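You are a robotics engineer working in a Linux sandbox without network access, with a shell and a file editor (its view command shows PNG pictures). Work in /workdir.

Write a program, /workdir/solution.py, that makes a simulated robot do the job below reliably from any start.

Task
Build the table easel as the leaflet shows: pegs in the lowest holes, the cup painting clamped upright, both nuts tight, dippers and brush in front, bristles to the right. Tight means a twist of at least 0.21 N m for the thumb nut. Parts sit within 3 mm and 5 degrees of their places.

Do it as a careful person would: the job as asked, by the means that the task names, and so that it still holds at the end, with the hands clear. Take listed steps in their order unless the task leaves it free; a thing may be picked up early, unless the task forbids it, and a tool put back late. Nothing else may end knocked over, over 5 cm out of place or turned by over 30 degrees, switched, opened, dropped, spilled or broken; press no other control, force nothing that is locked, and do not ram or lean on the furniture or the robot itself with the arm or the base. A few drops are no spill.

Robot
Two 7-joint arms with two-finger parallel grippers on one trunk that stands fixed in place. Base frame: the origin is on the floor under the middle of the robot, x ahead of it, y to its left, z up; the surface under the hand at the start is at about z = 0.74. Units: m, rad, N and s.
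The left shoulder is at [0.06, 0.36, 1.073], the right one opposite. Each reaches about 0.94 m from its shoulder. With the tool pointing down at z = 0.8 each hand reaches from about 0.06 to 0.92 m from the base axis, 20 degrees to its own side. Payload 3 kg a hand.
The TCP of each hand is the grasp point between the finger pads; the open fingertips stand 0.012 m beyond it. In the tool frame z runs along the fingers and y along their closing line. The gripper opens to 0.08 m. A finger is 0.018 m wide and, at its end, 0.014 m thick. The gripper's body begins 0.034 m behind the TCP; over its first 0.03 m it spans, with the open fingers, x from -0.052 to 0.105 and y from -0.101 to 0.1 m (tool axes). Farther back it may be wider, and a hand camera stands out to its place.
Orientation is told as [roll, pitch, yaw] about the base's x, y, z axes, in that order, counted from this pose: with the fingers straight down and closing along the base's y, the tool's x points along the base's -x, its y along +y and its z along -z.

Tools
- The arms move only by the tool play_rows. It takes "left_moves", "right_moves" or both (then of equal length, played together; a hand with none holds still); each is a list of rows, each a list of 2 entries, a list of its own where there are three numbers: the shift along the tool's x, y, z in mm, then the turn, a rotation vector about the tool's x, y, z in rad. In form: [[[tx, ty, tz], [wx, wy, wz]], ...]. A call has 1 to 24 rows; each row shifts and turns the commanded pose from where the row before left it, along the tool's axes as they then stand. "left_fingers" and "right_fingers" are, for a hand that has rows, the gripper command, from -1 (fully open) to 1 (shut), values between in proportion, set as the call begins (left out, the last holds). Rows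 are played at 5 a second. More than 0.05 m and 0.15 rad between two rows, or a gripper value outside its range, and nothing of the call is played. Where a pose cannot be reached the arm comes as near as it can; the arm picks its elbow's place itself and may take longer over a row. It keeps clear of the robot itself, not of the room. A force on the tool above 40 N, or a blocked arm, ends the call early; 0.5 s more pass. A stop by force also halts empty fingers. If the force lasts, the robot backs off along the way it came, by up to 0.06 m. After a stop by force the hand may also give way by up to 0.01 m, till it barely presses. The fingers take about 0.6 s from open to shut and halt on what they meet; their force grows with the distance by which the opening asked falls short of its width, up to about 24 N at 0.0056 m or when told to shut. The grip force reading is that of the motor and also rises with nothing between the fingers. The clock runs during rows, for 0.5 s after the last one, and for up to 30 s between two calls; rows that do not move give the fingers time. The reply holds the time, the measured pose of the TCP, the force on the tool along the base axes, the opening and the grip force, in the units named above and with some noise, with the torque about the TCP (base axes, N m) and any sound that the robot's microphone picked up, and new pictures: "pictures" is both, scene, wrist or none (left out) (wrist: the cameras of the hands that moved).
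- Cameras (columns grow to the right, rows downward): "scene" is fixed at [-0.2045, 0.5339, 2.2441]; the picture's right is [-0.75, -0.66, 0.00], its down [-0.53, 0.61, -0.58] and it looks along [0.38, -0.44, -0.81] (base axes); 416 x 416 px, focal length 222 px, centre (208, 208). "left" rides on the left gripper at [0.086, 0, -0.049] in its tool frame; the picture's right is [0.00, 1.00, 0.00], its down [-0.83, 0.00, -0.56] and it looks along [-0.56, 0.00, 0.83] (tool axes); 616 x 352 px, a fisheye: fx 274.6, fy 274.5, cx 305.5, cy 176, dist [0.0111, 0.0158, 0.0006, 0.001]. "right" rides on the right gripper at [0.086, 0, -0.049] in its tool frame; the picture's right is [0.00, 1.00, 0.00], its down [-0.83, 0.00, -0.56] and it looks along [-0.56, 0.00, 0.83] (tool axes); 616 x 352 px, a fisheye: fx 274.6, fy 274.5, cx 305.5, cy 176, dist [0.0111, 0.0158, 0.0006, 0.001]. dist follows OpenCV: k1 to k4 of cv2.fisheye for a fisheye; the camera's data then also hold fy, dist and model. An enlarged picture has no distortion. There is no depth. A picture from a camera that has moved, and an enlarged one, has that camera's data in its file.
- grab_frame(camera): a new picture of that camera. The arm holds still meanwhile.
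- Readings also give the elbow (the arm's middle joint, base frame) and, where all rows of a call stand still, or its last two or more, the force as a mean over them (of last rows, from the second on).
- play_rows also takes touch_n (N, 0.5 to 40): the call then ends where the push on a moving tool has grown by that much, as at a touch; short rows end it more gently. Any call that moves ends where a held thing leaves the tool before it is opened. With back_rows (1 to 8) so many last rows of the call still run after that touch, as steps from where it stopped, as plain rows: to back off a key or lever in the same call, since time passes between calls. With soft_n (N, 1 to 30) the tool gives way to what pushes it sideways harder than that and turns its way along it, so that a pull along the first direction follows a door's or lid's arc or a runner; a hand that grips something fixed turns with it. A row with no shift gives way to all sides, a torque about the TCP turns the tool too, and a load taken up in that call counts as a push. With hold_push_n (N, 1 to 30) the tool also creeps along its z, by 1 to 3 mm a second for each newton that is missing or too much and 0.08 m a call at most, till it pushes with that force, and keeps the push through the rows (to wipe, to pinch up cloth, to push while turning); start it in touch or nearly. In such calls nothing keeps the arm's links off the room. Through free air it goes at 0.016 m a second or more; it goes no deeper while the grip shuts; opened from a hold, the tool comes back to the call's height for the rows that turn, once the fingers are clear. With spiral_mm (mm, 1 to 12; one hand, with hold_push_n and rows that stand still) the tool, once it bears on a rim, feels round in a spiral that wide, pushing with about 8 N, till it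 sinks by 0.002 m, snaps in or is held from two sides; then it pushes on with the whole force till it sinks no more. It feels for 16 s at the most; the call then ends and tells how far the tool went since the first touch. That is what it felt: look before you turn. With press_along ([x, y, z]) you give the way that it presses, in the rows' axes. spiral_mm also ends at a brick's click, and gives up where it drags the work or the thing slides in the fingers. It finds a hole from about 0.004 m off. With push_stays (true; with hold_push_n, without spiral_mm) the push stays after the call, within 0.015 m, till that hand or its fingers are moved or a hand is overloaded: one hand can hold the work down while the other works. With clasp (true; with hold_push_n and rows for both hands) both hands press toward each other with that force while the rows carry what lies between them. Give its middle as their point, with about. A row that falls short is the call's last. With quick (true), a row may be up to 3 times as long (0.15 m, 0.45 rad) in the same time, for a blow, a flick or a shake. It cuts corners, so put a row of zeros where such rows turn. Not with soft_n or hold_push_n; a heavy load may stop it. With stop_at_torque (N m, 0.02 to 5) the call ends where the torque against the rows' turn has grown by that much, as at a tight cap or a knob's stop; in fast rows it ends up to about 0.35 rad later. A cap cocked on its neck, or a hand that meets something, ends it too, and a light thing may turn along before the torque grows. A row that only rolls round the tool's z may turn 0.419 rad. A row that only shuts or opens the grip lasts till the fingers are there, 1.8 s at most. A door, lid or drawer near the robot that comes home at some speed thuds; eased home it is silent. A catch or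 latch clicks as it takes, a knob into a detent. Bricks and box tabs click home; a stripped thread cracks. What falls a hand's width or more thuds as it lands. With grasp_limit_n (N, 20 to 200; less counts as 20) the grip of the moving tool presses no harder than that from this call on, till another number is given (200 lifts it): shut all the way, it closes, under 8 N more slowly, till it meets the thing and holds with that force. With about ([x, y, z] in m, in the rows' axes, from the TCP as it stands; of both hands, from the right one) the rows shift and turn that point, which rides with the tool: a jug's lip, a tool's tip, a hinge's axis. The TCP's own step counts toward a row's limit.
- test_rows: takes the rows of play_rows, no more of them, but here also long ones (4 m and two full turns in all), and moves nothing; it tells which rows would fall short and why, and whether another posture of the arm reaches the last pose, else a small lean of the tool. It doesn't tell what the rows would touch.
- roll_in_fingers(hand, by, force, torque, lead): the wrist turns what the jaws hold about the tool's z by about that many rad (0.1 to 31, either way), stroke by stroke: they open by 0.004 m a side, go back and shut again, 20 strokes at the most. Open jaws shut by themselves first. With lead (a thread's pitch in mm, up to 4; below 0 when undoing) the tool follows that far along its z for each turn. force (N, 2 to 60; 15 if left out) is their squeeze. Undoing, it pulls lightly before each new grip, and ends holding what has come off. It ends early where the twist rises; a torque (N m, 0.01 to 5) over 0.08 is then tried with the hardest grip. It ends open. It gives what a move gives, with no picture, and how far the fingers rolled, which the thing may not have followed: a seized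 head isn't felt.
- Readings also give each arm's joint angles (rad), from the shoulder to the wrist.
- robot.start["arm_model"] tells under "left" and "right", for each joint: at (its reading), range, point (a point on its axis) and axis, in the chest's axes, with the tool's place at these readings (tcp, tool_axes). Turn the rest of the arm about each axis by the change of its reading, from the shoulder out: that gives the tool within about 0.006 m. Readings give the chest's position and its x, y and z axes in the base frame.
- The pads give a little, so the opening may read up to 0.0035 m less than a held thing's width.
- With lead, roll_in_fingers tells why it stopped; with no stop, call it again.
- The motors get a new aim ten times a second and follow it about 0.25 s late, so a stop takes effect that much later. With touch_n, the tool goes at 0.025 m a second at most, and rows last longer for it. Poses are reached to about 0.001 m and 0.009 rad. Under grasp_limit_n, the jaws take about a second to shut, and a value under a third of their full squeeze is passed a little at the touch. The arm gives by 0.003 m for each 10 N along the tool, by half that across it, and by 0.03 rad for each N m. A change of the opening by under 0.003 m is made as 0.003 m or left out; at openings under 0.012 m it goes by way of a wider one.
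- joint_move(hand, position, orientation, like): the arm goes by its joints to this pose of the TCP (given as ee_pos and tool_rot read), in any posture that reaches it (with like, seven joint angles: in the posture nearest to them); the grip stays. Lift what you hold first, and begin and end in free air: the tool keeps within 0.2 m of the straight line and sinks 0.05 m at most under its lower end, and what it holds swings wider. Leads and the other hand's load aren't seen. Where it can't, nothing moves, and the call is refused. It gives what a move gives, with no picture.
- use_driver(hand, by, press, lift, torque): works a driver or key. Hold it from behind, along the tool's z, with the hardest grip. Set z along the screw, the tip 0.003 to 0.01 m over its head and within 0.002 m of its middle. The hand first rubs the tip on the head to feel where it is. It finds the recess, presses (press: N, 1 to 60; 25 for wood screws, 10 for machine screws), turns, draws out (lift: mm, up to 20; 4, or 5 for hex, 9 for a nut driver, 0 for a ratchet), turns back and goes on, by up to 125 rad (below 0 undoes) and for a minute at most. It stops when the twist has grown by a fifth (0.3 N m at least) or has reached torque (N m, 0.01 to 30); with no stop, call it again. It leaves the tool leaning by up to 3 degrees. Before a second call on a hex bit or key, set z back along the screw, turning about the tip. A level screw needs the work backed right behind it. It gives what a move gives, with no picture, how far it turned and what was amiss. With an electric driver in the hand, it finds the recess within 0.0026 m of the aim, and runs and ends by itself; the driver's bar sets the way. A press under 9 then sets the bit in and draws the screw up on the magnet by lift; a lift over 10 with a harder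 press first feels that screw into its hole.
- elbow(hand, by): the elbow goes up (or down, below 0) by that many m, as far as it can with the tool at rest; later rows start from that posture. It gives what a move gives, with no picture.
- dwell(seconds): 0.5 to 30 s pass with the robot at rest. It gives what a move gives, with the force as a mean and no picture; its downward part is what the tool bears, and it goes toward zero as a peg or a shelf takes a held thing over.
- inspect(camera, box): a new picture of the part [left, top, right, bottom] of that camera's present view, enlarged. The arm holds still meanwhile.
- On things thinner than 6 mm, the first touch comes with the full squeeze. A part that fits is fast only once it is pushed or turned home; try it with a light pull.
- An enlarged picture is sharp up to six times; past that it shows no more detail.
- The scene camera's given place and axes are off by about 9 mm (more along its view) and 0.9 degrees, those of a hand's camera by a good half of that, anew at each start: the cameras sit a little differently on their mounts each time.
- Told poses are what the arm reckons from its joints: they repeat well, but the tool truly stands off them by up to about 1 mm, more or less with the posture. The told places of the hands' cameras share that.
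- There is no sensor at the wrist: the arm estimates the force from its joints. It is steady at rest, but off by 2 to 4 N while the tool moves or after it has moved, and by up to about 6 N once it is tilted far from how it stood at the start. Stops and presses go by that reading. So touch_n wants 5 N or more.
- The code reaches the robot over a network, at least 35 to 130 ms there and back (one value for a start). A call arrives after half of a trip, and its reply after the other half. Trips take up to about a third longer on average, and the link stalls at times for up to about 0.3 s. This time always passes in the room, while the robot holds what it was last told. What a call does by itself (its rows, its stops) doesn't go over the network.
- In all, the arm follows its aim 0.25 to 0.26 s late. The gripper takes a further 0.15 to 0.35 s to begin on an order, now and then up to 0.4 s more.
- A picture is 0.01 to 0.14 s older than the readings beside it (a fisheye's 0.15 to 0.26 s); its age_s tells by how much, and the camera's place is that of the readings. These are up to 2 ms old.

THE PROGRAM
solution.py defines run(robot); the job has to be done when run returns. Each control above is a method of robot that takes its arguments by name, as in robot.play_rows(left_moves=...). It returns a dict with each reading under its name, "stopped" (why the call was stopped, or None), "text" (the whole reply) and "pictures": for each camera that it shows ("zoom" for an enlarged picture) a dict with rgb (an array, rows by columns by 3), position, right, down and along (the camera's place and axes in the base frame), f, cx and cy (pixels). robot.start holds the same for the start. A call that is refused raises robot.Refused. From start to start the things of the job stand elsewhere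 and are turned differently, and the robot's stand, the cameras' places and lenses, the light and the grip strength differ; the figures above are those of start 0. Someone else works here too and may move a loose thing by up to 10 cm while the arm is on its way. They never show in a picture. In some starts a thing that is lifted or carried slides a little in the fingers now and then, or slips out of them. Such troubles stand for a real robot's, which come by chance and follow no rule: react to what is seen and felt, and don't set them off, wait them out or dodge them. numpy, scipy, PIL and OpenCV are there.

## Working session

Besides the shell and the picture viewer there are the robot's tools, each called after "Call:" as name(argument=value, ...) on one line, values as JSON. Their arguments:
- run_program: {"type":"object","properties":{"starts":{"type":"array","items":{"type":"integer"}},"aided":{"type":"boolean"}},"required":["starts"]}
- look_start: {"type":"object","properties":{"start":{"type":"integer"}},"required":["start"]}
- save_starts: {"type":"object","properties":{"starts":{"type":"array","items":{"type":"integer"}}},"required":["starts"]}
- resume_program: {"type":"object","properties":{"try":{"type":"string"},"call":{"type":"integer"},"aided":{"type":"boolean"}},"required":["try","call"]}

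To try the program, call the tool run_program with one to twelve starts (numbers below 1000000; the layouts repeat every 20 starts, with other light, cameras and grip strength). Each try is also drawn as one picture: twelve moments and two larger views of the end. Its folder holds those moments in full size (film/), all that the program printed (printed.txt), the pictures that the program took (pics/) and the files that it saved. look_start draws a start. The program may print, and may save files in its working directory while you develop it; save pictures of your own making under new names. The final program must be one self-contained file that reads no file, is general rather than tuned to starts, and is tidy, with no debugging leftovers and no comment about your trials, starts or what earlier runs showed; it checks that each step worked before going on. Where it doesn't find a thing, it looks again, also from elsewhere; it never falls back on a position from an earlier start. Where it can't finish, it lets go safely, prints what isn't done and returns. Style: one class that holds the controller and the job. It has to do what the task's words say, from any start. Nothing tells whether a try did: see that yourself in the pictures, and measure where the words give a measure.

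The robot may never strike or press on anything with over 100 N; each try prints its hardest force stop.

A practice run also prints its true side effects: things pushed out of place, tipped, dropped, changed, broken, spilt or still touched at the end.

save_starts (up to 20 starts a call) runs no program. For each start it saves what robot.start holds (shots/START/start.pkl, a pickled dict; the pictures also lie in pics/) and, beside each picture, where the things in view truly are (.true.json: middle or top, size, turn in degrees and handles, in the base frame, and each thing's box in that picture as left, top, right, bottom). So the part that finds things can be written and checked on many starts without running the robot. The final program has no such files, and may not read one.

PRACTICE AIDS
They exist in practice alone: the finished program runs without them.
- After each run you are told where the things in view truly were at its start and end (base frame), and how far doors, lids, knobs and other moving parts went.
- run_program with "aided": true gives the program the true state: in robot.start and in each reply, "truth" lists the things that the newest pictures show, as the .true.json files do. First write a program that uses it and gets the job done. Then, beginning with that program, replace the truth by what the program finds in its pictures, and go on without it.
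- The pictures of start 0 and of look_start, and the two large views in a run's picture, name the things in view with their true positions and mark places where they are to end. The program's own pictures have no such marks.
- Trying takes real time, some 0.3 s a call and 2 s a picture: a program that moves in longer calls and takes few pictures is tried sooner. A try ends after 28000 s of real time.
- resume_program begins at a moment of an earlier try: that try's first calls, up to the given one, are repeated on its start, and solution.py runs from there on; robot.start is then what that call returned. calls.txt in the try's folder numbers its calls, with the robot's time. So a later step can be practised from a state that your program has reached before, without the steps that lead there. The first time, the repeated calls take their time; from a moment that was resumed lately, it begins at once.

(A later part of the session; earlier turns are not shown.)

Call:
resume_program(try="065_start259", call=364)

```text
start 259: the program ran to its end; ended at 809 s after 96 calls; force stops 0; side effects: none; picture: runs/066_start259/film.png
truly, at the start (base frame, m): easel foot middle [0.741, 0.001, 0.771], turned -13.0 degrees; easel upright middle [0.903, 0.387, 0.877], turned -93.0 degrees; ledge peg middle [0.798, -0.168, 0.768], turned -93.0 degrees; thick washer middle [0.79, -0.298, 0.763], turned -93.0 degrees; small steel dipper middle [0.705, -0.293, 0.767], turned -93.0 degrees; easel upright middle [0.898, 0.287, 0.877], turned -93.0 degrees; ledge peg middle [0.794, -0.228, 0.768], turned -93.0 degrees; thick washer middle [0.787, -0.358, 0.763], turned -93.0 degrees; small steel dipper middle [0.702, -0.353, 0.767], turned -93.0 degrees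; dark easel ledge middle [0.618, 0.29, 0.762], turned -70.0 degrees; small cup painting middle [0.876, -0.273, 0.817], turned -93.0 degrees; easel clamp bar middle [0.763, 0.291, 0.761], turned -90.0 degrees; easel head rail middle [0.833, 0.326, 0.758], turned -93.0 degrees; black study brush middle [0.627, -0.249, 0.768], turned -93.0 degrees; thumb nut middle [0.712, -0.164, 0.76], turned -93.0 degrees; thumb nut middle [0.709, -0.223, 0.76], turned -93.0 degrees
truly, at the end (base frame, m): easel foot middle [0.68, 0.024, 0.771], turned -65.0 degrees; easel upright middle [0.669, 0.129, 0.878], turned 115.0 degrees; ledge peg middle [0.746, -0.055, 0.801], turned -67.0 degrees; thick washer middle [0.75, -0.054, 0.985], turned -50.0 degrees; small steel dipper middle [0.705, -0.293, 0.767], turned -93.0 degrees; easel upright middle [0.752, -0.053, 0.878], turned -65.0 degrees; ledge peg middle [0.663, 0.126, 0.801], turned -65.0 degrees; thick washer middle [0.668, 0.128, 0.985], turned -21.0 degrees; small steel dipper middle [0.702, -0.353, 0.767], turned -93.0 degrees; dark easel ledge middle [0.701, 0.033, 0.818], turned -65.0 degrees; small cup painting middle [0.692, 0.028, 0.876], turned -65.0 degrees; easel clamp bar middle [0.702, 0.035, 0.943], turned -65.0 degrees; easel head rail middle [0.71, 0.037, 0.977], turned 114.0 degrees; black study brush middle [0.627, -0.249, 0.768], turned -93.0 degrees; thumb nut middle [0.773, -0.088, 0.76], turned -91.0 degrees; thumb nut middle [0.709, -0.223, 0.76], turned -93.0 degrees
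[373] !!! Trying again: joint_move was refused: it found no way there; nothing moved.
[374] !!! Trying again: joint_move was refused: it found no way there; nothing moved.
[374] !!! Trying again: joint_move was refused: it found no way there; nothing moved.
[401] !!! Trying again: joint_move was refused: it found no way there; nothing moved.
[402] !!! Trying again: joint_move was refused: it found no way there; nothing moved.
[402] !!! Trying again: joint_move was refused: it found no way there; nothing moved.
[431] !!! Trying again: joint_move was refused: it found no way there; nothing moved.
[432] !!! Giving up: joint_move was refused: it found no way there; nothing moved. Not done: the setting on of the right nut, the setting on of the left nut, the right nut, the left nut, the tightening of the right nut, the tightening of the left nut, the right dipper, the left dipper, the brush, the check of the painting.
```

```bash
cd /workdir; cp dev/sol_063.py solution.py; d=$(ls -d runs/066*259); grep -v ">> play_rows\|   obs" $d/log.txt | head -60 | cut -c1-200
```

```text
[363] === STATE foot robot time 652.0 real 892
[363]   off seat [ 2.7   0.63  0.62  0.11 -0.53  0.19]
[363] === STATE right upright robot time 652.0 real 892
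[363]   off seat [ 2.72  0.15  0.38 -0.11 -0.37  0.05]
[363] === STATE left upright robot time 652.0 real 892
[363]   off seat [-1.4  -1.44  0.36 -0.02 -0.29 -0.3 ]
[363] === STATE right peg robot time 652.0 real 892
[363]   off seat [-0.71 -0.74  0.74 -0.14 -0.07 -0.28]
[363] === STATE left peg robot time 652.0 real 892
[363]   off seat [ 0.8  -0.05 -2.25 -0.05 -2.31  0.28]
[363] === STATE ledge robot time 652.0 real 892
[363]   off seat [-0.69  0.13  0.    0.25  2.31  0.15]
[363] === STATE painting robot time 652.0 real 892
[363]   off seat [-0.73  0.09 -0.05 -0.1   3.    0.19]
[363] === STATE clamp robot time 652.0 real 892
[363]   off seat [ 0.26 -0.39  1.36  0.48 -0.48  0.16]
[363] === STATE rail robot time 652.0 real 892
[363]   off seat [-0.86 -0.66  0.32  0.35  0.05 -0.  ]
[363] === STATE right washer robot time 652.0 real 892
[363]   off seat [-0.66  0.33 -0.44  0.01  0.07 -0.  ]
[363] === STATE left washer robot time 652.0 real 892
[363] SEEK right nut [ 711.23 -163.48  752.  ] [ 0.  0. 15.]
[364]    went [(696, -167, 823), (631, -185, 1034)] right tcp [ 631. -185. 1034.] tw -47 lean 0.01 elbow [ 217. -313. 1356.] side -1 q [0.28 0.27 0.01 1.78 0.01 1.25 0.04] t 654.3 dq 0.01
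[365]    detect [0.86 0.79 0.4  0.37 0.32 0.3 ]
[365] found right nut [772.25 -87.47 752.  ] [0. 0. 0.]
[365]    sought right nut loose [772.25 -87.47 752.  ] [0. 0. 0.]
[365] TAKE right nut right 44.3 [772.25 -92.42 767.95] [ -0.  45. -90.] opening 40
[367]    went [(631, -185, 1034), (706, -153, 920)] right tcp [ 772. -131.  806.] tw -145 lean 0.70 elbow [ 365. -324. 1184.] side 1 q [0.08 0.97 0.13 1.36 0.91 0.9  1.11] t 658.9 dq 0.1
[368]    fit v75 NUT share 0.72 score 0.71 n 102 change [-0.01  1.74 -0.54 -0.12  0.31 -0.  ]
[369]    play right {'right_fingers': 0.0} to [ 773.84 -113.77  789.12] err [-0.54  0.87 -0.62] [ 1.85 -0.65 -0.51] F [-0.2  0.3  0. ] w 39.8
[370]    play right {'touch_n': 7} to [773.82 -92.54 767.92] err [ 0.08  0.34 -0.32] [ 1.85 -0.65 -0.51] F [-0.1 -0.4  0.1] w 39.8
[371]    fingers right 0 27.2 31.3 F [ 0.1 -0.5 -0.1]
[372]    play right {} to [773.82 -92.54 797.92] err [-0.02  0.94 -0.42] [ 1.85 -0.65 -0.51] F [ 0.6  0.7 -1.2] w 27.2
[372] PUT right nut
[373] !!! Trying again: joint_move was refused: it found no way there; nothing moved.
[373] === STATE trouble robot time 669.0 real 918
[373] PUT right nut
[374] !!! Trying again: joint_move was refused: it found no way there; nothing moved.
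[374] === STATE trouble robot time 671.8 real 922
[374] PUT right nut
[374] !!! Trying again: joint_move was refused: it found no way there; nothing moved.
[374] === STATE trouble robot time 671.8 real 923
[374] PUT right nut
[375]    went [(774, -161, 1070), (774, -92, 823)] right tcp [774. -92. 823.] tw -149 lean 0.71 elbow [ 365. -321. 1183.] side -12 q [0.06 0.98 0.24 1.34 0.82 0.85 1.2 ] t 673.5 dq 0.01
[376]    play right {'touch_n': 10} to [773.82 -92.1  807.5 ] err [ 0.28 -0.3  -0.5 ] [ -2.15 -11.    -0.52] F [-0.9 -0.8 -0.7] w 27.2
[377]    play right {} to [773.82 -92.1  805.5 ] err [ 0.28 -0.4   0.4 ] [ -0.74 -11.    -1.94] F [-1.6  0.6 -1.2] w 27.2
[378]    slide right {} by [-0.31  0.57 -4.35] left [-0.11 -0.03  0.85] F [-0.1  1.7  0.2] w 27.2
[379]    slide right {'touch_n': 6} by [-0.12 -0.04 -8.16] left [ 0.88 -0.44 -1.06] F [-0.9  0.1  0.7] w 27.2
[380]    STOP stopped in row 13 (right hand): the force on the tool changed by as much as was asked; the commanded pose now lies on the row's line, as far along as the tool got
[380]    slide right {'touch_n': 7.0} by [  0.88  -0.44 -31.56] left [-0.52 -0.04 -5.56] F [-1.  -0.4  2.1] w 27.2
[381]    fingers right 40 40.2 0.1 F [-0.8 -0.6  2. ]
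[382]    slide right {} by [-0.52 -0.04 54.94] left [0.28 0.56 0.34] F [ 1.1 -0.1  0.1] w 40.2
[384]    went [(773, -162, 870), (802, -192, 873)] right tcp [ 801. -192.  873.] tw 54 lean 0.44 elbow [ 365. -334. 1186.] side -6 q [ 0.06  0.96  0.11  1.12  0.4   1.15 -1.88] t 692.6 dq 0.01
[385]    fingers right 80.0 80.0 0.1 F [0.6 0.9 0.6]
[388]    went [(733, -208, 873), (669, -115, 873)] right tcp [ 669. -115.  873.] tw -53 lean 0.06 elbow [ 262. -266. 1312.] side 8 q [ 0.47  0.5  -0.1   2.12 -0.11  0.08  0.26] t 699.3 dq 0.01
[390]    went [(669, -115, 873), (697, -164, 873)] right tcp [ 697. -164.  873.] tw -16 lean 0.23 elbow [ 286. -319. 1306.] side -11 q [ 0.1   0.53  0.22  2.02  0.48  0.23 -0.95] t 701.9 dq 0.02
[391]    fit v76 NUT share 0.86 score 0.82 n 130 change [ 2.96 -0.32  2.16  0.03 -1.04  0.  ]
[391]    fit v77 NUT share 0.89 score 0.85 n 130 change [-1.17 -2.18  0.77 -0.88  0.52  0.  ]
[391]    fit v78 NUT share 0.87 score 0.85 n 130 change [ 1.96 -1.65  1.39 -0.31  0.01  0.  ]
[391]    fit v76 NUT share 0.87 score 0.83 n 130 change [ 2.06  0.47  0.79  0.28 -0.09  0.  ]
```

```bash
cd /workdir; cmp solution.py dev/sol_063.py && echo same; wc -l solution.py; ls runs | tail -8; tail -40 runs/066_start259/log.txt
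```

```text
same
1778 solution.py
063_start258
063_start259
063_start261
063_start264
063_start267
063_start271
065_start259
066_start259
[431] !!! Trying again: joint_move was refused: it found no way there; nothing moved.
[431] === STATE trouble robot time 774.0 real 1098
[431] PUT right nut
[432] !!! Giving up: joint_move was refused: it found no way there; nothing moved. Not done: the setting on of the right nut, the setting on of the left nut, the right nut, the left nut, the tightening of the right nut, the tightening of the left nut, the right dipper, the left dipper, the brush, the check of the painting.
[432] === STATE trouble robot time 776.8 real 1103
[432] PUT right nut
[433]    went [(772, -163, 1071), (773, -93, 823)] right tcp [774. -93. 824.] tw -149 lean 0.70 elbow [ 364. -322. 1185.] side -13 q [0.06 0.97 0.24 1.35 0.82 0.85 1.2 ] t 778.3 dq 0.01
[434]    play right {'touch_n': 10} to [773.34 -93.3  808.4 ] err [-0.64 -0.1  -0.1 ] [ 5.49 -7.01 -2.71] F [-0.7  0.2 -0.4] w 27.2
[435]    play right {} to [773.34 -93.3  806.4 ] err [-0.44  0.1  -0.5 ] [ 5.49 -7.01 -2.71] F [-1.1  0.5  0.6] w 27.2
[436]    slide right {} by [ 0.5   0.02 -3.46] left [ 0.5   0.12 -0.76] F [-0.1  0.2  0.5] w 27.2
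[437]    slide right {'touch_n': 6} by [ 0.5   0.12 -9.76] left [0.7  0.12 0.44] F [-0.1  0.5 -2. ] w 27.2
[438]    >> play_rows stopped in row 13 (right hand): the force on the tool changed by as much as was asked; the commanded pose now lies on the row's line, as far along as the tool got
[438]    STOP stopped in row 13 (right hand): the force on the tool changed by as much as was asked; the commanded pose now lies on the row's line, as far along as the tool got
[438]    slide right {'touch_n': 7.0} by [  0.7    0.12 -30.06] left [-0.8   0.32 -4.96] F [1.  1.1 0.4] w 27.2
[439]    fingers right 40 40.2 0.0 F [0.9 1.  0.2]
[440]    slide right {} by [-0.88  0.28 55.53] left [ 0.22 -0.52  0.03] F [ 1.1 -0.2 -3.2] w 40.2
[442]    went [(773, -163, 870), (697, -164, 873)] right tcp [ 697. -165.  873.] tw -16 lean 0.23 elbow [ 286. -321. 1306.] side -13 q [ 0.08  0.53  0.24  2.03  0.46  0.22 -0.94] t 796.2 dq 0.04
[443]    fingers right 80.0 80.0 0.0 F [ 0.3 -1.4 -0.3]
[445]    went [(697, -165, 873), (793, -161, 897)] right tcp [ 792. -161.  897.] tw 47 lean 0.19 elbow [ 349. -302. 1213.] side -5 q [ 0.18  0.87  0.07  1.2   0.15  1.08 -1.67] t 799.9 dq 0.03
[448]    went [(725, -179, 897), (669, -116, 873)] right tcp [ 669. -116.  873.] tw -53 lean 0.06 elbow [ 261. -264. 1311.] side 10 q [ 0.48  0.5  -0.11  2.12 -0.08  0.08  0.23] t 805.0 dq 0.04
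[449]    fit v86 NUT share 0.85 score 0.83 n 130 change [ 1.05 -2.51  1.99 -0.73 -0.69  0.  ]
[449]    obs right nut [772.57 -87.65 752.86] [ -0.63  -0.56 -90.  ]
[449]    fit v87 NUT share 0.89 score 0.87 n 129 change [ 1.94  0.23 -0.17  0.46 -0.22 -0.  ]
[449]    obs right nut [772.59 -88.17 752.39] [ -0.49  -0.68 -90.  ]
[449]    fit v88 NUT share 0.90 score 0.87 n 130 change [-0.63 -2.26  0.99 -0.34  0.3  -0.  ]
[449]    obs right nut [772.47 -87.75 752.3 ] [ -0.66  -0.56 -90.  ]
[449]    fit v86 NUT share 0.85 score 0.82 n 130 change [ 0.95 -1.23  1.33  0.05 -0.   -0.  ]
[449]    fit v87 NUT share 0.89 score 0.87 n 129 change [ 1.57  0.2   0.16  0.2  -0.04  0.  ]
[449]    fit v88 NUT share 0.91 score 0.87 n 130 change [-0.28 -1.77  0.88 -0.05  0.12  0.  ]
[449]    fit v86 NUT share 0.58 score 0.57 n 170 change [ 0.97  2.52 -1.3   0.23 -0.17  0.  ]
[449]    obs right nut [772.58 -87.71 774.3 ] [-179.76    0.21  -90.01]
[449]    fit v87 NUT share 0.62 score 0.62 n 169 change [ 2.46 -0.47 -0.25 -0.17  0.67  0.  ]
[449]    obs right nut [772.68 -88.2  773.71] [-179.83   -0.09  -90.01]
[449]    fit v88 NUT share 0.59 score 0.58 n 170 change [-0.8   2.14 -0.87  0.18  0.    0.  ]
[449]    obs right nut [772.59 -87.71 773.56] [-179.75   -0.09  -90.01]
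[449]    fit v86 NUT share 0.58 score 0.58 n 170 change [ 0.95  1.43 -1.45  0.07 -0.18  0.  ]
[449]    fit v87 NUT share 0.62 score 0.60 n 169 change [ 2.21 -0.38 -0.67 -0.09  0.17 -0.  ]
[449]    fit v88 NUT share 0.58 score 0.58 n 170 change [-0.36  1.85 -0.9   0.12 -0.03  0.  ]
[450]    went [(410, 403, 1123), (410, 403, 1123)] left tcp [ 410.  403. 1123.] tw 38 lean 0.00 elbow [ -65.  345. 1374.] side 0 q [-0.12 -0.65 -0.    2.55  0.    1.25 -0.12] t 806.6 dq 0.01
[451]    went [(669, -116, 873), (410, -403, 1123)] right tcp [ 410. -403. 1124.] tw -38 lean 0.00 elbow [ -65. -345. 1374.] side -1 q [-0.12 -0.65 -0.    2.55  0.01  1.24 -0.12] t 809.3 dq 0.01
```

```bash
cd /workdir; grep -v "fit v\|obs " runs/066_start259/log.txt | cut -c1-230 | head -120
```

```text
[363] === STATE foot robot time 652.0 real 892
[363]   off seat [ 2.7   0.63  0.62  0.11 -0.53  0.19]
[363] === STATE right upright robot time 652.0 real 892
[363]   off seat [ 2.72  0.15  0.38 -0.11 -0.37  0.05]
[363] === STATE left upright robot time 652.0 real 892
[363]   off seat [-1.4  -1.44  0.36 -0.02 -0.29 -0.3 ]
[363] === STATE right peg robot time 652.0 real 892
[363]   off seat [-0.71 -0.74  0.74 -0.14 -0.07 -0.28]
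[363] === STATE left peg robot time 652.0 real 892
[363]   off seat [ 0.8  -0.05 -2.25 -0.05 -2.31  0.28]
[363] === STATE ledge robot time 652.0 real 892
[363]   off seat [-0.69  0.13  0.    0.25  2.31  0.15]
[363] === STATE painting robot time 652.0 real 892
[363]   off seat [-0.73  0.09 -0.05 -0.1   3.    0.19]
[363] === STATE clamp robot time 652.0 real 892
[363]   off seat [ 0.26 -0.39  1.36  0.48 -0.48  0.16]
[363] === STATE rail robot time 652.0 real 892
[363]   off seat [-0.86 -0.66  0.32  0.35  0.05 -0.  ]
[363] === STATE right washer robot time 652.0 real 892
[363]   off seat [-0.66  0.33 -0.44  0.01  0.07 -0.  ]
[363] === STATE left washer robot time 652.0 real 892
[363] SEEK right nut [ 711.23 -163.48  752.  ] [ 0.  0. 15.]
[364]    went [(696, -167, 823), (631, -185, 1034)] right tcp [ 631. -185. 1034.] tw -47 lean 0.01 elbow [ 217. -313. 1356.] side -1 q [0.28 0.27 0.01 1.78 0.01 1.25 0.04] t 654.3 dq 0.01
[365]    detect [0.86 0.79 0.4  0.37 0.32 0.3 ]
[365] found right nut [772.25 -87.47 752.  ] [0. 0. 0.]
[365]    sought right nut loose [772.25 -87.47 752.  ] [0. 0. 0.]
[365] TAKE right nut right 44.3 [772.25 -92.42 767.95] [ -0.  45. -90.] opening 40
[367]    went [(631, -185, 1034), (706, -153, 920)] right tcp [ 772. -131.  806.] tw -145 lean 0.70 elbow [ 365. -324. 1184.] side 1 q [0.08 0.97 0.13 1.36 0.91 0.9  1.11] t 658.9 dq 0.1
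[369]    play right {'right_fingers': 0.0} to [ 773.84 -113.77  789.12] err [-0.54  0.87 -0.62] [ 1.85 -0.65 -0.51] F [-0.2  0.3  0. ] w 39.8
[370]    play right {'touch_n': 7} to [773.82 -92.54 767.92] err [ 0.08  0.34 -0.32] [ 1.85 -0.65 -0.51] F [-0.1 -0.4  0.1] w 39.8
[371]    fingers right 0 27.2 31.3 F [ 0.1 -0.5 -0.1]
[372]    play right {} to [773.82 -92.54 797.92] err [-0.02  0.94 -0.42] [ 1.85 -0.65 -0.51] F [ 0.6  0.7 -1.2] w 27.2
[372] PUT right nut
[373] !!! Trying again: joint_move was refused: it found no way there; nothing moved.
[373] === STATE trouble robot time 669.0 real 918
[373] PUT right nut
[374] !!! Trying again: joint_move was refused: it found no way there; nothing moved.
[374] === STATE trouble robot time 671.8 real 922
[374] PUT right nut
[374] !!! Trying again: joint_move was refused: it found no way there; nothing moved.
[374] === STATE trouble robot time 671.8 real 923
[374] PUT right nut
[375]    went [(774, -161, 1070), (774, -92, 823)] right tcp [774. -92. 823.] tw -149 lean 0.71 elbow [ 365. -321. 1183.] side -12 q [0.06 0.98 0.24 1.34 0.82 0.85 1.2 ] t 673.5 dq 0.01
[376]    play right {'touch_n': 10} to [773.82 -92.1  807.5 ] err [ 0.28 -0.3  -0.5 ] [ -2.15 -11.    -0.52] F [-0.9 -0.8 -0.7] w 27.2
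[377]    play right {} to [773.82 -92.1  805.5 ] err [ 0.28 -0.4   0.4 ] [ -0.74 -11.    -1.94] F [-1.6  0.6 -1.2] w 27.2
[378]    slide right {} by [-0.31  0.57 -4.35] left [-0.11 -0.03  0.85] F [-0.1  1.7  0.2] w 27.2
[379]    slide right {'touch_n': 6} by [-0.12 -0.04 -8.16] left [ 0.88 -0.44 -1.06] F [-0.9  0.1  0.7] w 27.2
[380]    >> play_rows stopped in row 13 (right hand): the force on the tool changed by as much as was asked; the commanded pose now lies on the row's line, as far along as the tool got
[380]    STOP stopped in row 13 (right hand): the force on the tool changed by as much as was asked; the commanded pose now lies on the row's line, as far along as the tool got
[380]    slide right {'touch_n': 7.0} by [  0.88  -0.44 -31.56] left [-0.52 -0.04 -5.56] F [-1.  -0.4  2.1] w 27.2
[381]    fingers right 40 40.2 0.1 F [-0.8 -0.6  2. ]
[382]    slide right {} by [-0.52 -0.04 54.94] left [0.28 0.56 0.34] F [ 1.1 -0.1  0.1] w 40.2
[384]    went [(773, -162, 870), (802, -192, 873)] right tcp [ 801. -192.  873.] tw 54 lean 0.44 elbow [ 365. -334. 1186.] side -6 q [ 0.06  0.96  0.11  1.12  0.4   1.15 -1.88] t 692.6 dq 0.01
[385]    fingers right 80.0 80.0 0.1 F [0.6 0.9 0.6]
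[388]    went [(733, -208, 873), (669, -115, 873)] right tcp [ 669. -115.  873.] tw -53 lean 0.06 elbow [ 262. -266. 1312.] side 8 q [ 0.47  0.5  -0.1   2.12 -0.11  0.08  0.26] t 699.3 dq 0.01
[390]    went [(669, -115, 873), (697, -164, 873)] right tcp [ 697. -164.  873.] tw -16 lean 0.23 elbow [ 286. -319. 1306.] side -11 q [ 0.1   0.53  0.22  2.02  0.48  0.23 -0.95] t 701.9 dq 0.02
[391]    gap [3.69 3.03 2.26] off [-0.  0.  0.]
[392]    went [(697, -164, 873), (731, -129, 1137)] right tcp [ 731. -130. 1137.] tw 13 lean 0.16 elbow [ 261. -304. 1324.] side -3 q [ 0.26  0.44  0.04  1.33  0.15  1.28 -1.04] t 704.9 dq 0.02
[393]   off seat [-0.56 -0.54 -1.41  0.01  0.39  0.  ]
[393] === STATE right washer robot time 704.9 real 981
[393] TAKE right nut right 54.3 [772.71 -92.6  767.95] [  0.    45.   -90.01] opening 40
[395]    went [(731, -130, 1137), (773, -131, 920)] right tcp [ 772. -132.  806.] tw -145 lean 0.70 elbow [ 366. -331. 1183.] side -6 q [0.05 0.97 0.18 1.37 0.87 0.88 1.12] t 710.9 dq 0.06
[397]    play right {'right_fingers': 0.0} to [ 773.49 -113.71  789.15] err [-0.09  0.41 -1.05] [ 0.78 -0.21  1.04] F [-0.1  0.4  0. ] w 40.0
[398]    play right {'touch_n': 7} to [773.47 -92.49 767.94] err [ 0.03 -0.21 -0.44] [ 0.78 -0.21  1.04] F [-0.9  0.7 -0.2] w 40.0
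[399]    fingers right 0 27.2 31.1 F [-1.   0.8 -0.3]
[400]    play right {} to [773.47 -92.49 797.94] err [ 0.33  0.49 -0.74] [ 0.78 -0.21  1.04] F [ 0.8 -0.3 -0.8] w 27.2
[400] PUT right nut
[401] !!! Trying again: joint_move was refused: it found no way there; nothing moved.
[401] === STATE trouble robot time 720.8 real 1006
[401] PUT right nut
[402] !!! Trying again: joint_move was refused: it found no way there; nothing moved.
[402] === STATE trouble robot time 723.7 real 1011
[402] PUT right nut
[402] !!! Trying again: joint_move was refused: it found no way there; nothing moved.
[402] === STATE trouble robot time 723.7 real 1011
[402] PUT right nut
[403]    went [(774, -162, 1070), (773, -93, 822)] right tcp [774. -93. 822.] tw -149 lean 0.70 elbow [ 365. -322. 1183.] side -13 q [0.06 0.98 0.24 1.34 0.81 0.85 1.2 ] t 725.4 dq 0.01
[404]    play right {'touch_n': 10} to [773.47 -92.8  807.4 ] err [-0.37 -0.   -0.7 ] [-1.38 -6.   -1.79] F [-0.2 -0.1 -0.1] w 27.2
[405]    play right {} to [773.47 -92.8  805.4 ] err [-0.27 -0.    0.1 ] [-1.38 -6.   -1.79] F [ 0.4 -0.7 -0.6] w 27.2
[406]    slide right {} by [ 0.24  0.09 -4.07] left [-0.06 -0.21  0.43] F [-1.2 -0.5 -0.3] w 27.2
[407]    slide right {'touch_n': 6} by [-0.06 -0.21 -8.57] left [-0.16 -0.11  0.43] F [ 0.7  0.3 -0.6] w 27.2
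[408]    >> play_rows stopped in row 13 (right hand): the force on the tool changed by as much as was asked; the commanded pose now lies on the row's line, as far along as the tool got
[408]    STOP stopped in row 13 (right hand): the force on the tool changed by as much as was asked; the commanded pose now lies on the row's line, as far along as the tool got
[408]    slide right {'touch_n': 7.0} by [ -0.16  -0.11 -30.07] left [-0.76  0.29 -5.47] F [ 1.2 -0.4  0.6] w 27.2
[409]    fingers right 40 40.2 0.0 F [ 1.4 -0.2  0.4]
[410]    slide right {} by [-0.75  0.29 55.03] left [ 0.05  0.69 -0.27] F [ 0.1 -0.7 -0.8] w 40.2
[413]    went [(773, -164, 823), (604, -141, 873)] right tcp [ 668. -116.  872.] tw -53 lean 0.06 elbow [ 261. -263. 1311.] side 11 q [ 0.49  0.5  -0.12  2.12 -0.08  0.08  0.23] t 743.5 dq 0.04
[414]    fingers right 80.0 80.0 0.2 F [ 0.1 -0.2 -1.2]
[417]    went [(668, -115, 872), (725, -179, 897)] right tcp [ 793. -161.  897.] tw 48 lean 0.20 elbow [ 349. -299. 1212.] side -2 q [ 0.19  0.88  0.05  1.19  0.18  1.09 -1.69] t 749.8 dq 0.01
[419]    went [(793, -161, 897), (773, -196, 873)] right tcp [ 773. -196.  873.] tw 38 lean 0.44 elbow [ 340. -340. 1240.] side -9 q [ 0.03  0.78  0.15  1.48  0.46  0.88 -1.72] t 751.2 dq 0.03
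[420]    gap [3.69 3.03 2.26] off [0. 0. 0.]
[421]    went [(728, 253, 1086), (707, 35, 1137)] left tcp [ 707.   35. 1138.] tw 10 lean 0.11 elbow [ 253.  271. 1321.] side 0 q [ 0.43  0.45  0.02  1.31  0.11  1.22 -0.64] t 754.8 dq 0.0
[422]   off seat [-0.78 -0.71  0.47  0.11  0.23 -0.  ]
[422] === STATE right washer robot time 754.8 real 1072
[422] TAKE right nut right 64.3 [772.66 -92.63 767.95] [  0.    45.   -90.01] opening 40
[424]    went [(773, -196, 873), (773, -132, 820)] right tcp [ 772. -132.  807.] tw -145 lean 0.70 elbow [ 366. -336. 1184.] side -11 q [0.02 0.98 0.22 1.38 0.83 0.86 1.13] t 760.9 dq 0.03
[426]    play right {'right_fingers': 0.0} to [ 773.34 -114.23  789.13] err [-0.64  0.03  0.27] [-3.5  -2.82 -2.71] F [0.2 0.2 0.6] w 40.0
[427]    play right {'touch_n': 7} to [773.34 -93.   767.93] err [ 0.16 -0.2   0.37] [-4.91 -2.83 -1.3 ] F [0.4 0.  0.7] w 40.0
[428]    fingers right 0 27.2 30.8 F [ 0.  -0.1  0.9]
[429]    play right {} to [773.34 -93.   797.93] err [ 0.26 -0.    0.57] [-3.5  -2.82 -2.71] F [-0.1  0.3 -0.6] w 27.2
[429] PUT right nut
[430]    went [(707, 35, 1137), (410, 403, 1123)] left tcp [ 410.  403. 1123.] tw 38 lean 0.00 elbow [ -66.  345. 1374.] side 1 q [-0.12 -0.65 -0.    2.55  0.    1.24 -0.12] t 770.9 dq 0.01
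[431] !!! Trying again: joint_move was refused: it found no way there; nothing moved.
[431] === STATE trouble robot time 774.0 real 1098
[431] PUT right nut
[432] !!! Giving up: joint_move was refused: it found no way there; nothing moved. Not done: the setting on of the right nut, the setting on of the left nut, the right nut, the left nut, the tightening of the right nut, the tighte
[432] === STATE trouble robot time 776.8 real 1103
[432] PUT right nut
[433]    went [(772, -163, 1071), (773, -93, 823)] right tcp [774. -93. 824.] tw -149 lean 0.70 elbow [ 364. -322. 1185.] side -13 q [0.06 0.97 0.24 1.35 0.82 0.85 1.2 ] t 778.3 dq 0.01
[434]    play right {'touch_n': 10} to [773.34 -93.3  808.4 ] err [-0.64 -0.1  -0.1 ] [ 5.49 -7.01 -2.71] F [-0.7  0.2 -0.4] w 27.2
[435]    play right {} to [773.34 -93.3  806.4 ] err [-0.44  0.1  -0.5 ] [ 5.49 -7.01 -2.71] F [-1.1  0.5  0.6] w 27.2
[436]    slide right {} by [ 0.5   0.02 -3.46] left [ 0.5   0.12 -0.76] F [-0.1  0.2  0.5] w 27.2
[437]    slide right {'touch_n': 6} by [ 0.5   0.12 -9.76] left [0.7  0.12 0.44] F [-0.1  0.5 -2. ] w 27.2
[438]    >> play_rows stopped in row 13 (right hand): the force on the tool changed by as much as was asked; the commanded pose now lies on the row's line, as far along as the tool got
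[438]    STOP stopped in row 13 (right hand): the force on the tool changed by as much as was asked; the commanded pose now lies on the row's line, as far along as the tool got
[438]    slide right {'touch_n': 7.0} by [  0.7    0.12 -30.06] left [-0.8   0.32 -4.96] F [1.  1.1 0.4] w 27.2
[439]    fingers right 40 40.2 0.0 F [0.9 1.  0.2]
[440]    slide right {} by [-0.88  0.28 55.53] left [ 0.22 -0.52  0.03] F [ 1.1 -0.2 -3.2] w 40.2
[442]    went [(773, -163, 870), (697, -164, 873)] right tcp [ 697. -165.  873.] tw -16 lean 0.23 elbow [ 286. -321. 1306.] side -13 q [ 0.08  0.53  0.24  2.03  0.46  0.22 -0.94] t 796.2 dq 0.04
[443]    fingers right 80.0 80.0 0.0 F [ 0.3 -1.4 -0.3]
```

```bash
cd /workdir; diff -u dev/src_063/50_builder.py src/50_builder.py; for f in 35_arm.py 37_kinds.py 60_plan.py 62_handle.py 64_steps.py; do diff -u dev/src_063/$f src/$f; done; ls src dev/src_063
```

```text
--- dev/src_063/50_builder.py	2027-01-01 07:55:05.211447075 +0000
+++ src/50_builder.py	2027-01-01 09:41:07.888160710 +0000
@@ -22,7 +22,7 @@
         self.parts = {item.name: Record(**vars(item), pose=None, base=None, stage='loose', lost=False, plan=None,
                                         taken_from=None, doubted=False, rolled=0.0) for item in LEAFLET}
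         self.tray = None
-        self.last_eye, self.shunned, self.missed = None, [], []
+        self.last_eye, self.shunned, self.tried = None, [], []
 
     def describe_arm(self, hand):
         model, picture = self.readings['arm_model'][hand], self.readings['pictures'][hand]
@@ -166,11 +166,13 @@
         arm, poses, chains = self.arms[hand], [self.tool(hand), goal], [(0, 0, 1, 1)]
         for height in range(820, 1400, 50):
             first = len(poses)
-            poses += [moved(pose, max(height - pose[2, 3], 0) * Z + pull * unit((arm.shoulder - pose[:3, 3]) * (1, 1, 0)))
-                      for pose in (poses[0], goal) for pull in (0, 70, 160)]
+            for end in poses[:2]:
+                inward = unit((arm.shoulder - end[:3, 3]) * (1, 1, 0))
+                poses += [moved(end, max(height - end[2, 3], 0) * Z + pull)
+                          for pull in (0, 70 * inward, 160 * inward, end[:3, 2] * (-100, -100, 0))]
             poses.append(moved(arm.park, (height - arm.park[2, 3]) * Z))
-            for up, down in itertools.product((0, first, first + 1, first + 2), (1, first + 3, first + 4, first + 5)):
-                chains += [(0, up, down, 1), (0, up, first + 6, down, 1)]
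+            for up, down in itertools.product((0, *range(first, first + 4)), (1, *range(first + 4, first + 8))):
+                chains += [(0, up, down, 1), (0, up, first + 8, down, 1)]
         poses = np.array(poses)
         return poses, sorted(set(chains), key=lambda chain: 25 * len(set(chain)) + np.linalg.norm(
             np.diff(poses[list(chain), :3, 3], axis=0), axis=1).sum())
--- dev/src_063/37_kinds.py	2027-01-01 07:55:05.211499195 +0000
+++ src/37_kinds.py	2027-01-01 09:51:29.985945840 +0000
@@ -49,7 +49,8 @@
     return np.isclose((rest @ sort.alike @ inverse(rest))[:, 2, 2], 1).sum()
 
 
-# Grips that cost 15 suit a part that has fallen; those that cost 30 only serve to lay it down more handily.
+# Grips that cost 15 suit a part that has fallen or is hemmed in;
+# those that cost 30 only serve to lay it down more handily.
 ACROSS, ALONG = (90, -90, 70, -70, 110, -110), (110, 70, 150, 20, 198)
 
 KINDS = {
@@ -74,14 +75,16 @@
                      pair(0, 88, 0), rests=[spin(Y, 90)], draw=32 * Z, leans=range(-20, 21, 4),
                      short=spin(Y, -1), slack=6),
     'clamp': kind(CLAMP, bar_grips(49, (15, 25)), pair(8.5, 100, 0), slack=8),
-    'rail': kind(RAIL, bar_grips(24, (14.5, 18)), pair(0, 100, 0), turns(Z, 180), slack=6),
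+    'rail': kind(RAIL, bar_grips(24, (14.5, 18))
+                 + grips([(0, y, 16) for y in (45, 62, 80)], 24, (90, -90), (0, 15, -15, 30, -30), gaps=(6, 3), cost=15),
+                 pair(0, 100, 0), turns(Z, 180), slack=6),
     'washer': kind(WASHER, grips([(0, 0, 1.5)], 22, (0,), (10, 0, 20, 30), depth=8)
                    + grips([(0, 0, 1.5)], 22, (0,), (0,), depth=11.1, gaps=(6, 3), cost=15, sink=1.5)
                    + grips([(5, 0, 2.8)], 22, (0,), (15,), depth=12.2, gaps=(6, 3), cost=20, sink=1.5),
                    [(0, 0, 0)], turns(Z, 15), short=shift(z=6), press=0, slack=5),
     'nut': kind(NUT, grips([(0, 0, 11)], 28, (0,), (0,), depth=5)
-                + grips([(0, 0, 11)], 28, (0,), (15, 25, 35, 45), depth=7, gaps=(6, 3), cost=2)
-                + grips([(0, 0, 11)], 28, (0,), (-45, -25, *ACROSS), depth=7, gaps=(6, 3), cost=30)
+                + grips([(0, 0, 11)], 28, (0,), (15, 20, 25, 30, 33, 45), depth=7, gaps=(6, 3), cost=2)
+                + grips([(0, 0, 11)], 28, (0,), (-25, -35, -45, *ACROSS), depth=7, gaps=(6, 3), cost=30)
                 + grips([(0, 0, 9)], 28, (0,), (180, 160, -145, -140), depth=12, gaps=(6, 3), cost=30),
                 [(0, 0, 0)], turns(Z, 15), [spin(X, tip) for tip in (0, 180, 45, 90)], short=shift(z=6)),
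     'dipper': kind(DIPPER, grips([(0, 0, 25)], 36, (0,), (20, 15, 25, 30, 38, 45), depth=5, gaps=(5, 3))
--- dev/src_063/60_plan.py	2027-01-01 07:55:05.211425375 +0000
+++ src/60_plan.py	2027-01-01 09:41:07.887440540 +0000
@@ -24,10 +24,15 @@
         askew = np.array([shift(z=grip.depth) @ spin(X, lean) @ shift(z=-grip.depth) for lean in sort.leans])
         tools = ((self.place(name) @ sort.alike @ grip.pose)[:, None] @ askew).reshape(-1, 4, 4)
         cost = self.fetching(hand, tools, self.way_out(name), grip, fixed) + np.tile(np.abs(sort.leans) / 2, len(sort.alike))
-        for missed in self.missed:
-            cost += 10 * (np.linalg.norm((tools - missed)[:, :3, 3], axis=1) < 8)
+        for tried in self.tried:
+            cost += 10 * (np.linalg.norm(((tools - tried) @ shift(z=-HOVER))[:, :3, 3], axis=1) < 8)
         return cost.min(), tools[np.argmin(cost)], sort.alike[np.argmin(cost) // len(askew)]
 
+    def can_take(self, name, without=()):
+        fixed = {hand: self.surroundings(hand, [name, *without]) for hand in HANDS}
+        return any(self.taking(hand, name, grip, fixed[hand])[0] < np.inf
+                   for hand in HANDS for grip in self.parts[name].kind.grips)
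+
     def giving(self, hand, name, grip, target, fixed):
         """The cost of setting a part at a target with a grip, and which of its like turns is best for that."""
         alike, goal = self.parts[name].kind.alike, self.seat(target) @ target.short
@@ -148,7 +153,8 @@
         movable = self.movable_after(name)
         for count in range(1, len(movable) + 1) if possible(movable) else ():
             groups = [set(group) for group in itertools.combinations(movable, count) if possible(group)]
-            plans = (self.set_aside(other, possible, group - {other}) for group in groups for other in sorted(group))
+            plans = (self.set_aside(other, possible, group - {other}) for group in groups for other in sorted(group)
+                     if self.can_take(other))
             if groups:
                 return next(filter(None, plans), None)
         return None
@@ -174,15 +180,8 @@
     def detour(self, name):
         """A plan to lay the part, or one that is in its way, elsewhere so that it can be put in its seat afterwards."""
         part = self.parts[name]
-
-        def brought(without):
-            return self.plan(name, part, without)
-
-        def taken(without):
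-            fixed = {hand: self.surroundings(hand, [name, *without]) for hand in HANDS}
-            return any(self.taking(hand, name, grip, fixed[hand])[0] < np.inf for hand in HANDS for grip in part.kind.grips)
-
-        plan = self.make_room(name, brought) or (self.relay(name) if taken(()) else self.make_room(name, taken))
+        brought, taken = functools.partial(self.plan, name, part), functools.partial(self.can_take, name)
+        plan = self.make_room(name, brought) or (self.relay(name) if taken() else self.make_room(name, taken))
         if not plan:
             part.lost = True
             raise RuntimeError(f'no hand can bring the {name} to its seat')
--- dev/src_063/62_handle.py	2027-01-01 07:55:05.211478615 +0000
+++ src/62_handle.py	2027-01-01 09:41:07.887683880 +0000
@@ -6,6 +6,7 @@
         part, way_out = self.parts[name], self.way_out(name)
         self.set_place(name, self.place(name) @ plan.like, part.base)
         on_part = inverse(self.place(name)) @ plan.tool
+        self.tried.append(plan.tool)
         self.travel(hand, plan.tool @ shift(z=-HOVER))
         resting = spread((2.5, 2.5, 0.7), (1, 1, 1.5), frame(turn=self.place(name)[:3, :3].T))
         part.lost = True
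@@ -18,7 +19,6 @@
             if (inverse(tool) @ self.tool(hand))[2, 3] > -2.5:
                 break
         else:
-            self.missed.append(tool)
             self.move(hand, [tool @ shift(z=-HOVER)], 15)
             raise RuntimeError(f'the fingers met something beside the {name}')
         self.set_fingers(hand, 0)
--- dev/src_063/64_steps.py	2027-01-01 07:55:05.211522025 +0000
+++ src/64_steps.py	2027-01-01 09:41:07.887846210 +0000
@@ -99,7 +99,7 @@
 
     def persist(self, step, *arguments):
         """Tries a step several times, avoiding the viewpoints and grips that have failed."""
-        self.shunned, self.missed = [], []
+        self.shunned, self.tried = [], []
         for tries_left in reversed(range(TRIES)):
             try:
                 return step(*arguments)
dev/src_063:
10_geometry.py
20_parts.py
30_vision.py
31_search.py
35_arm.py
37_kinds.py
50_builder.py
60_plan.py
62_handle.py
64_steps.py

src:
10_geometry.py
20_parts.py
30_vision.py
31_search.py
35_arm.py
37_kinds.py
50_builder.py
60_plan.py
62_handle.py
64_steps.py
```

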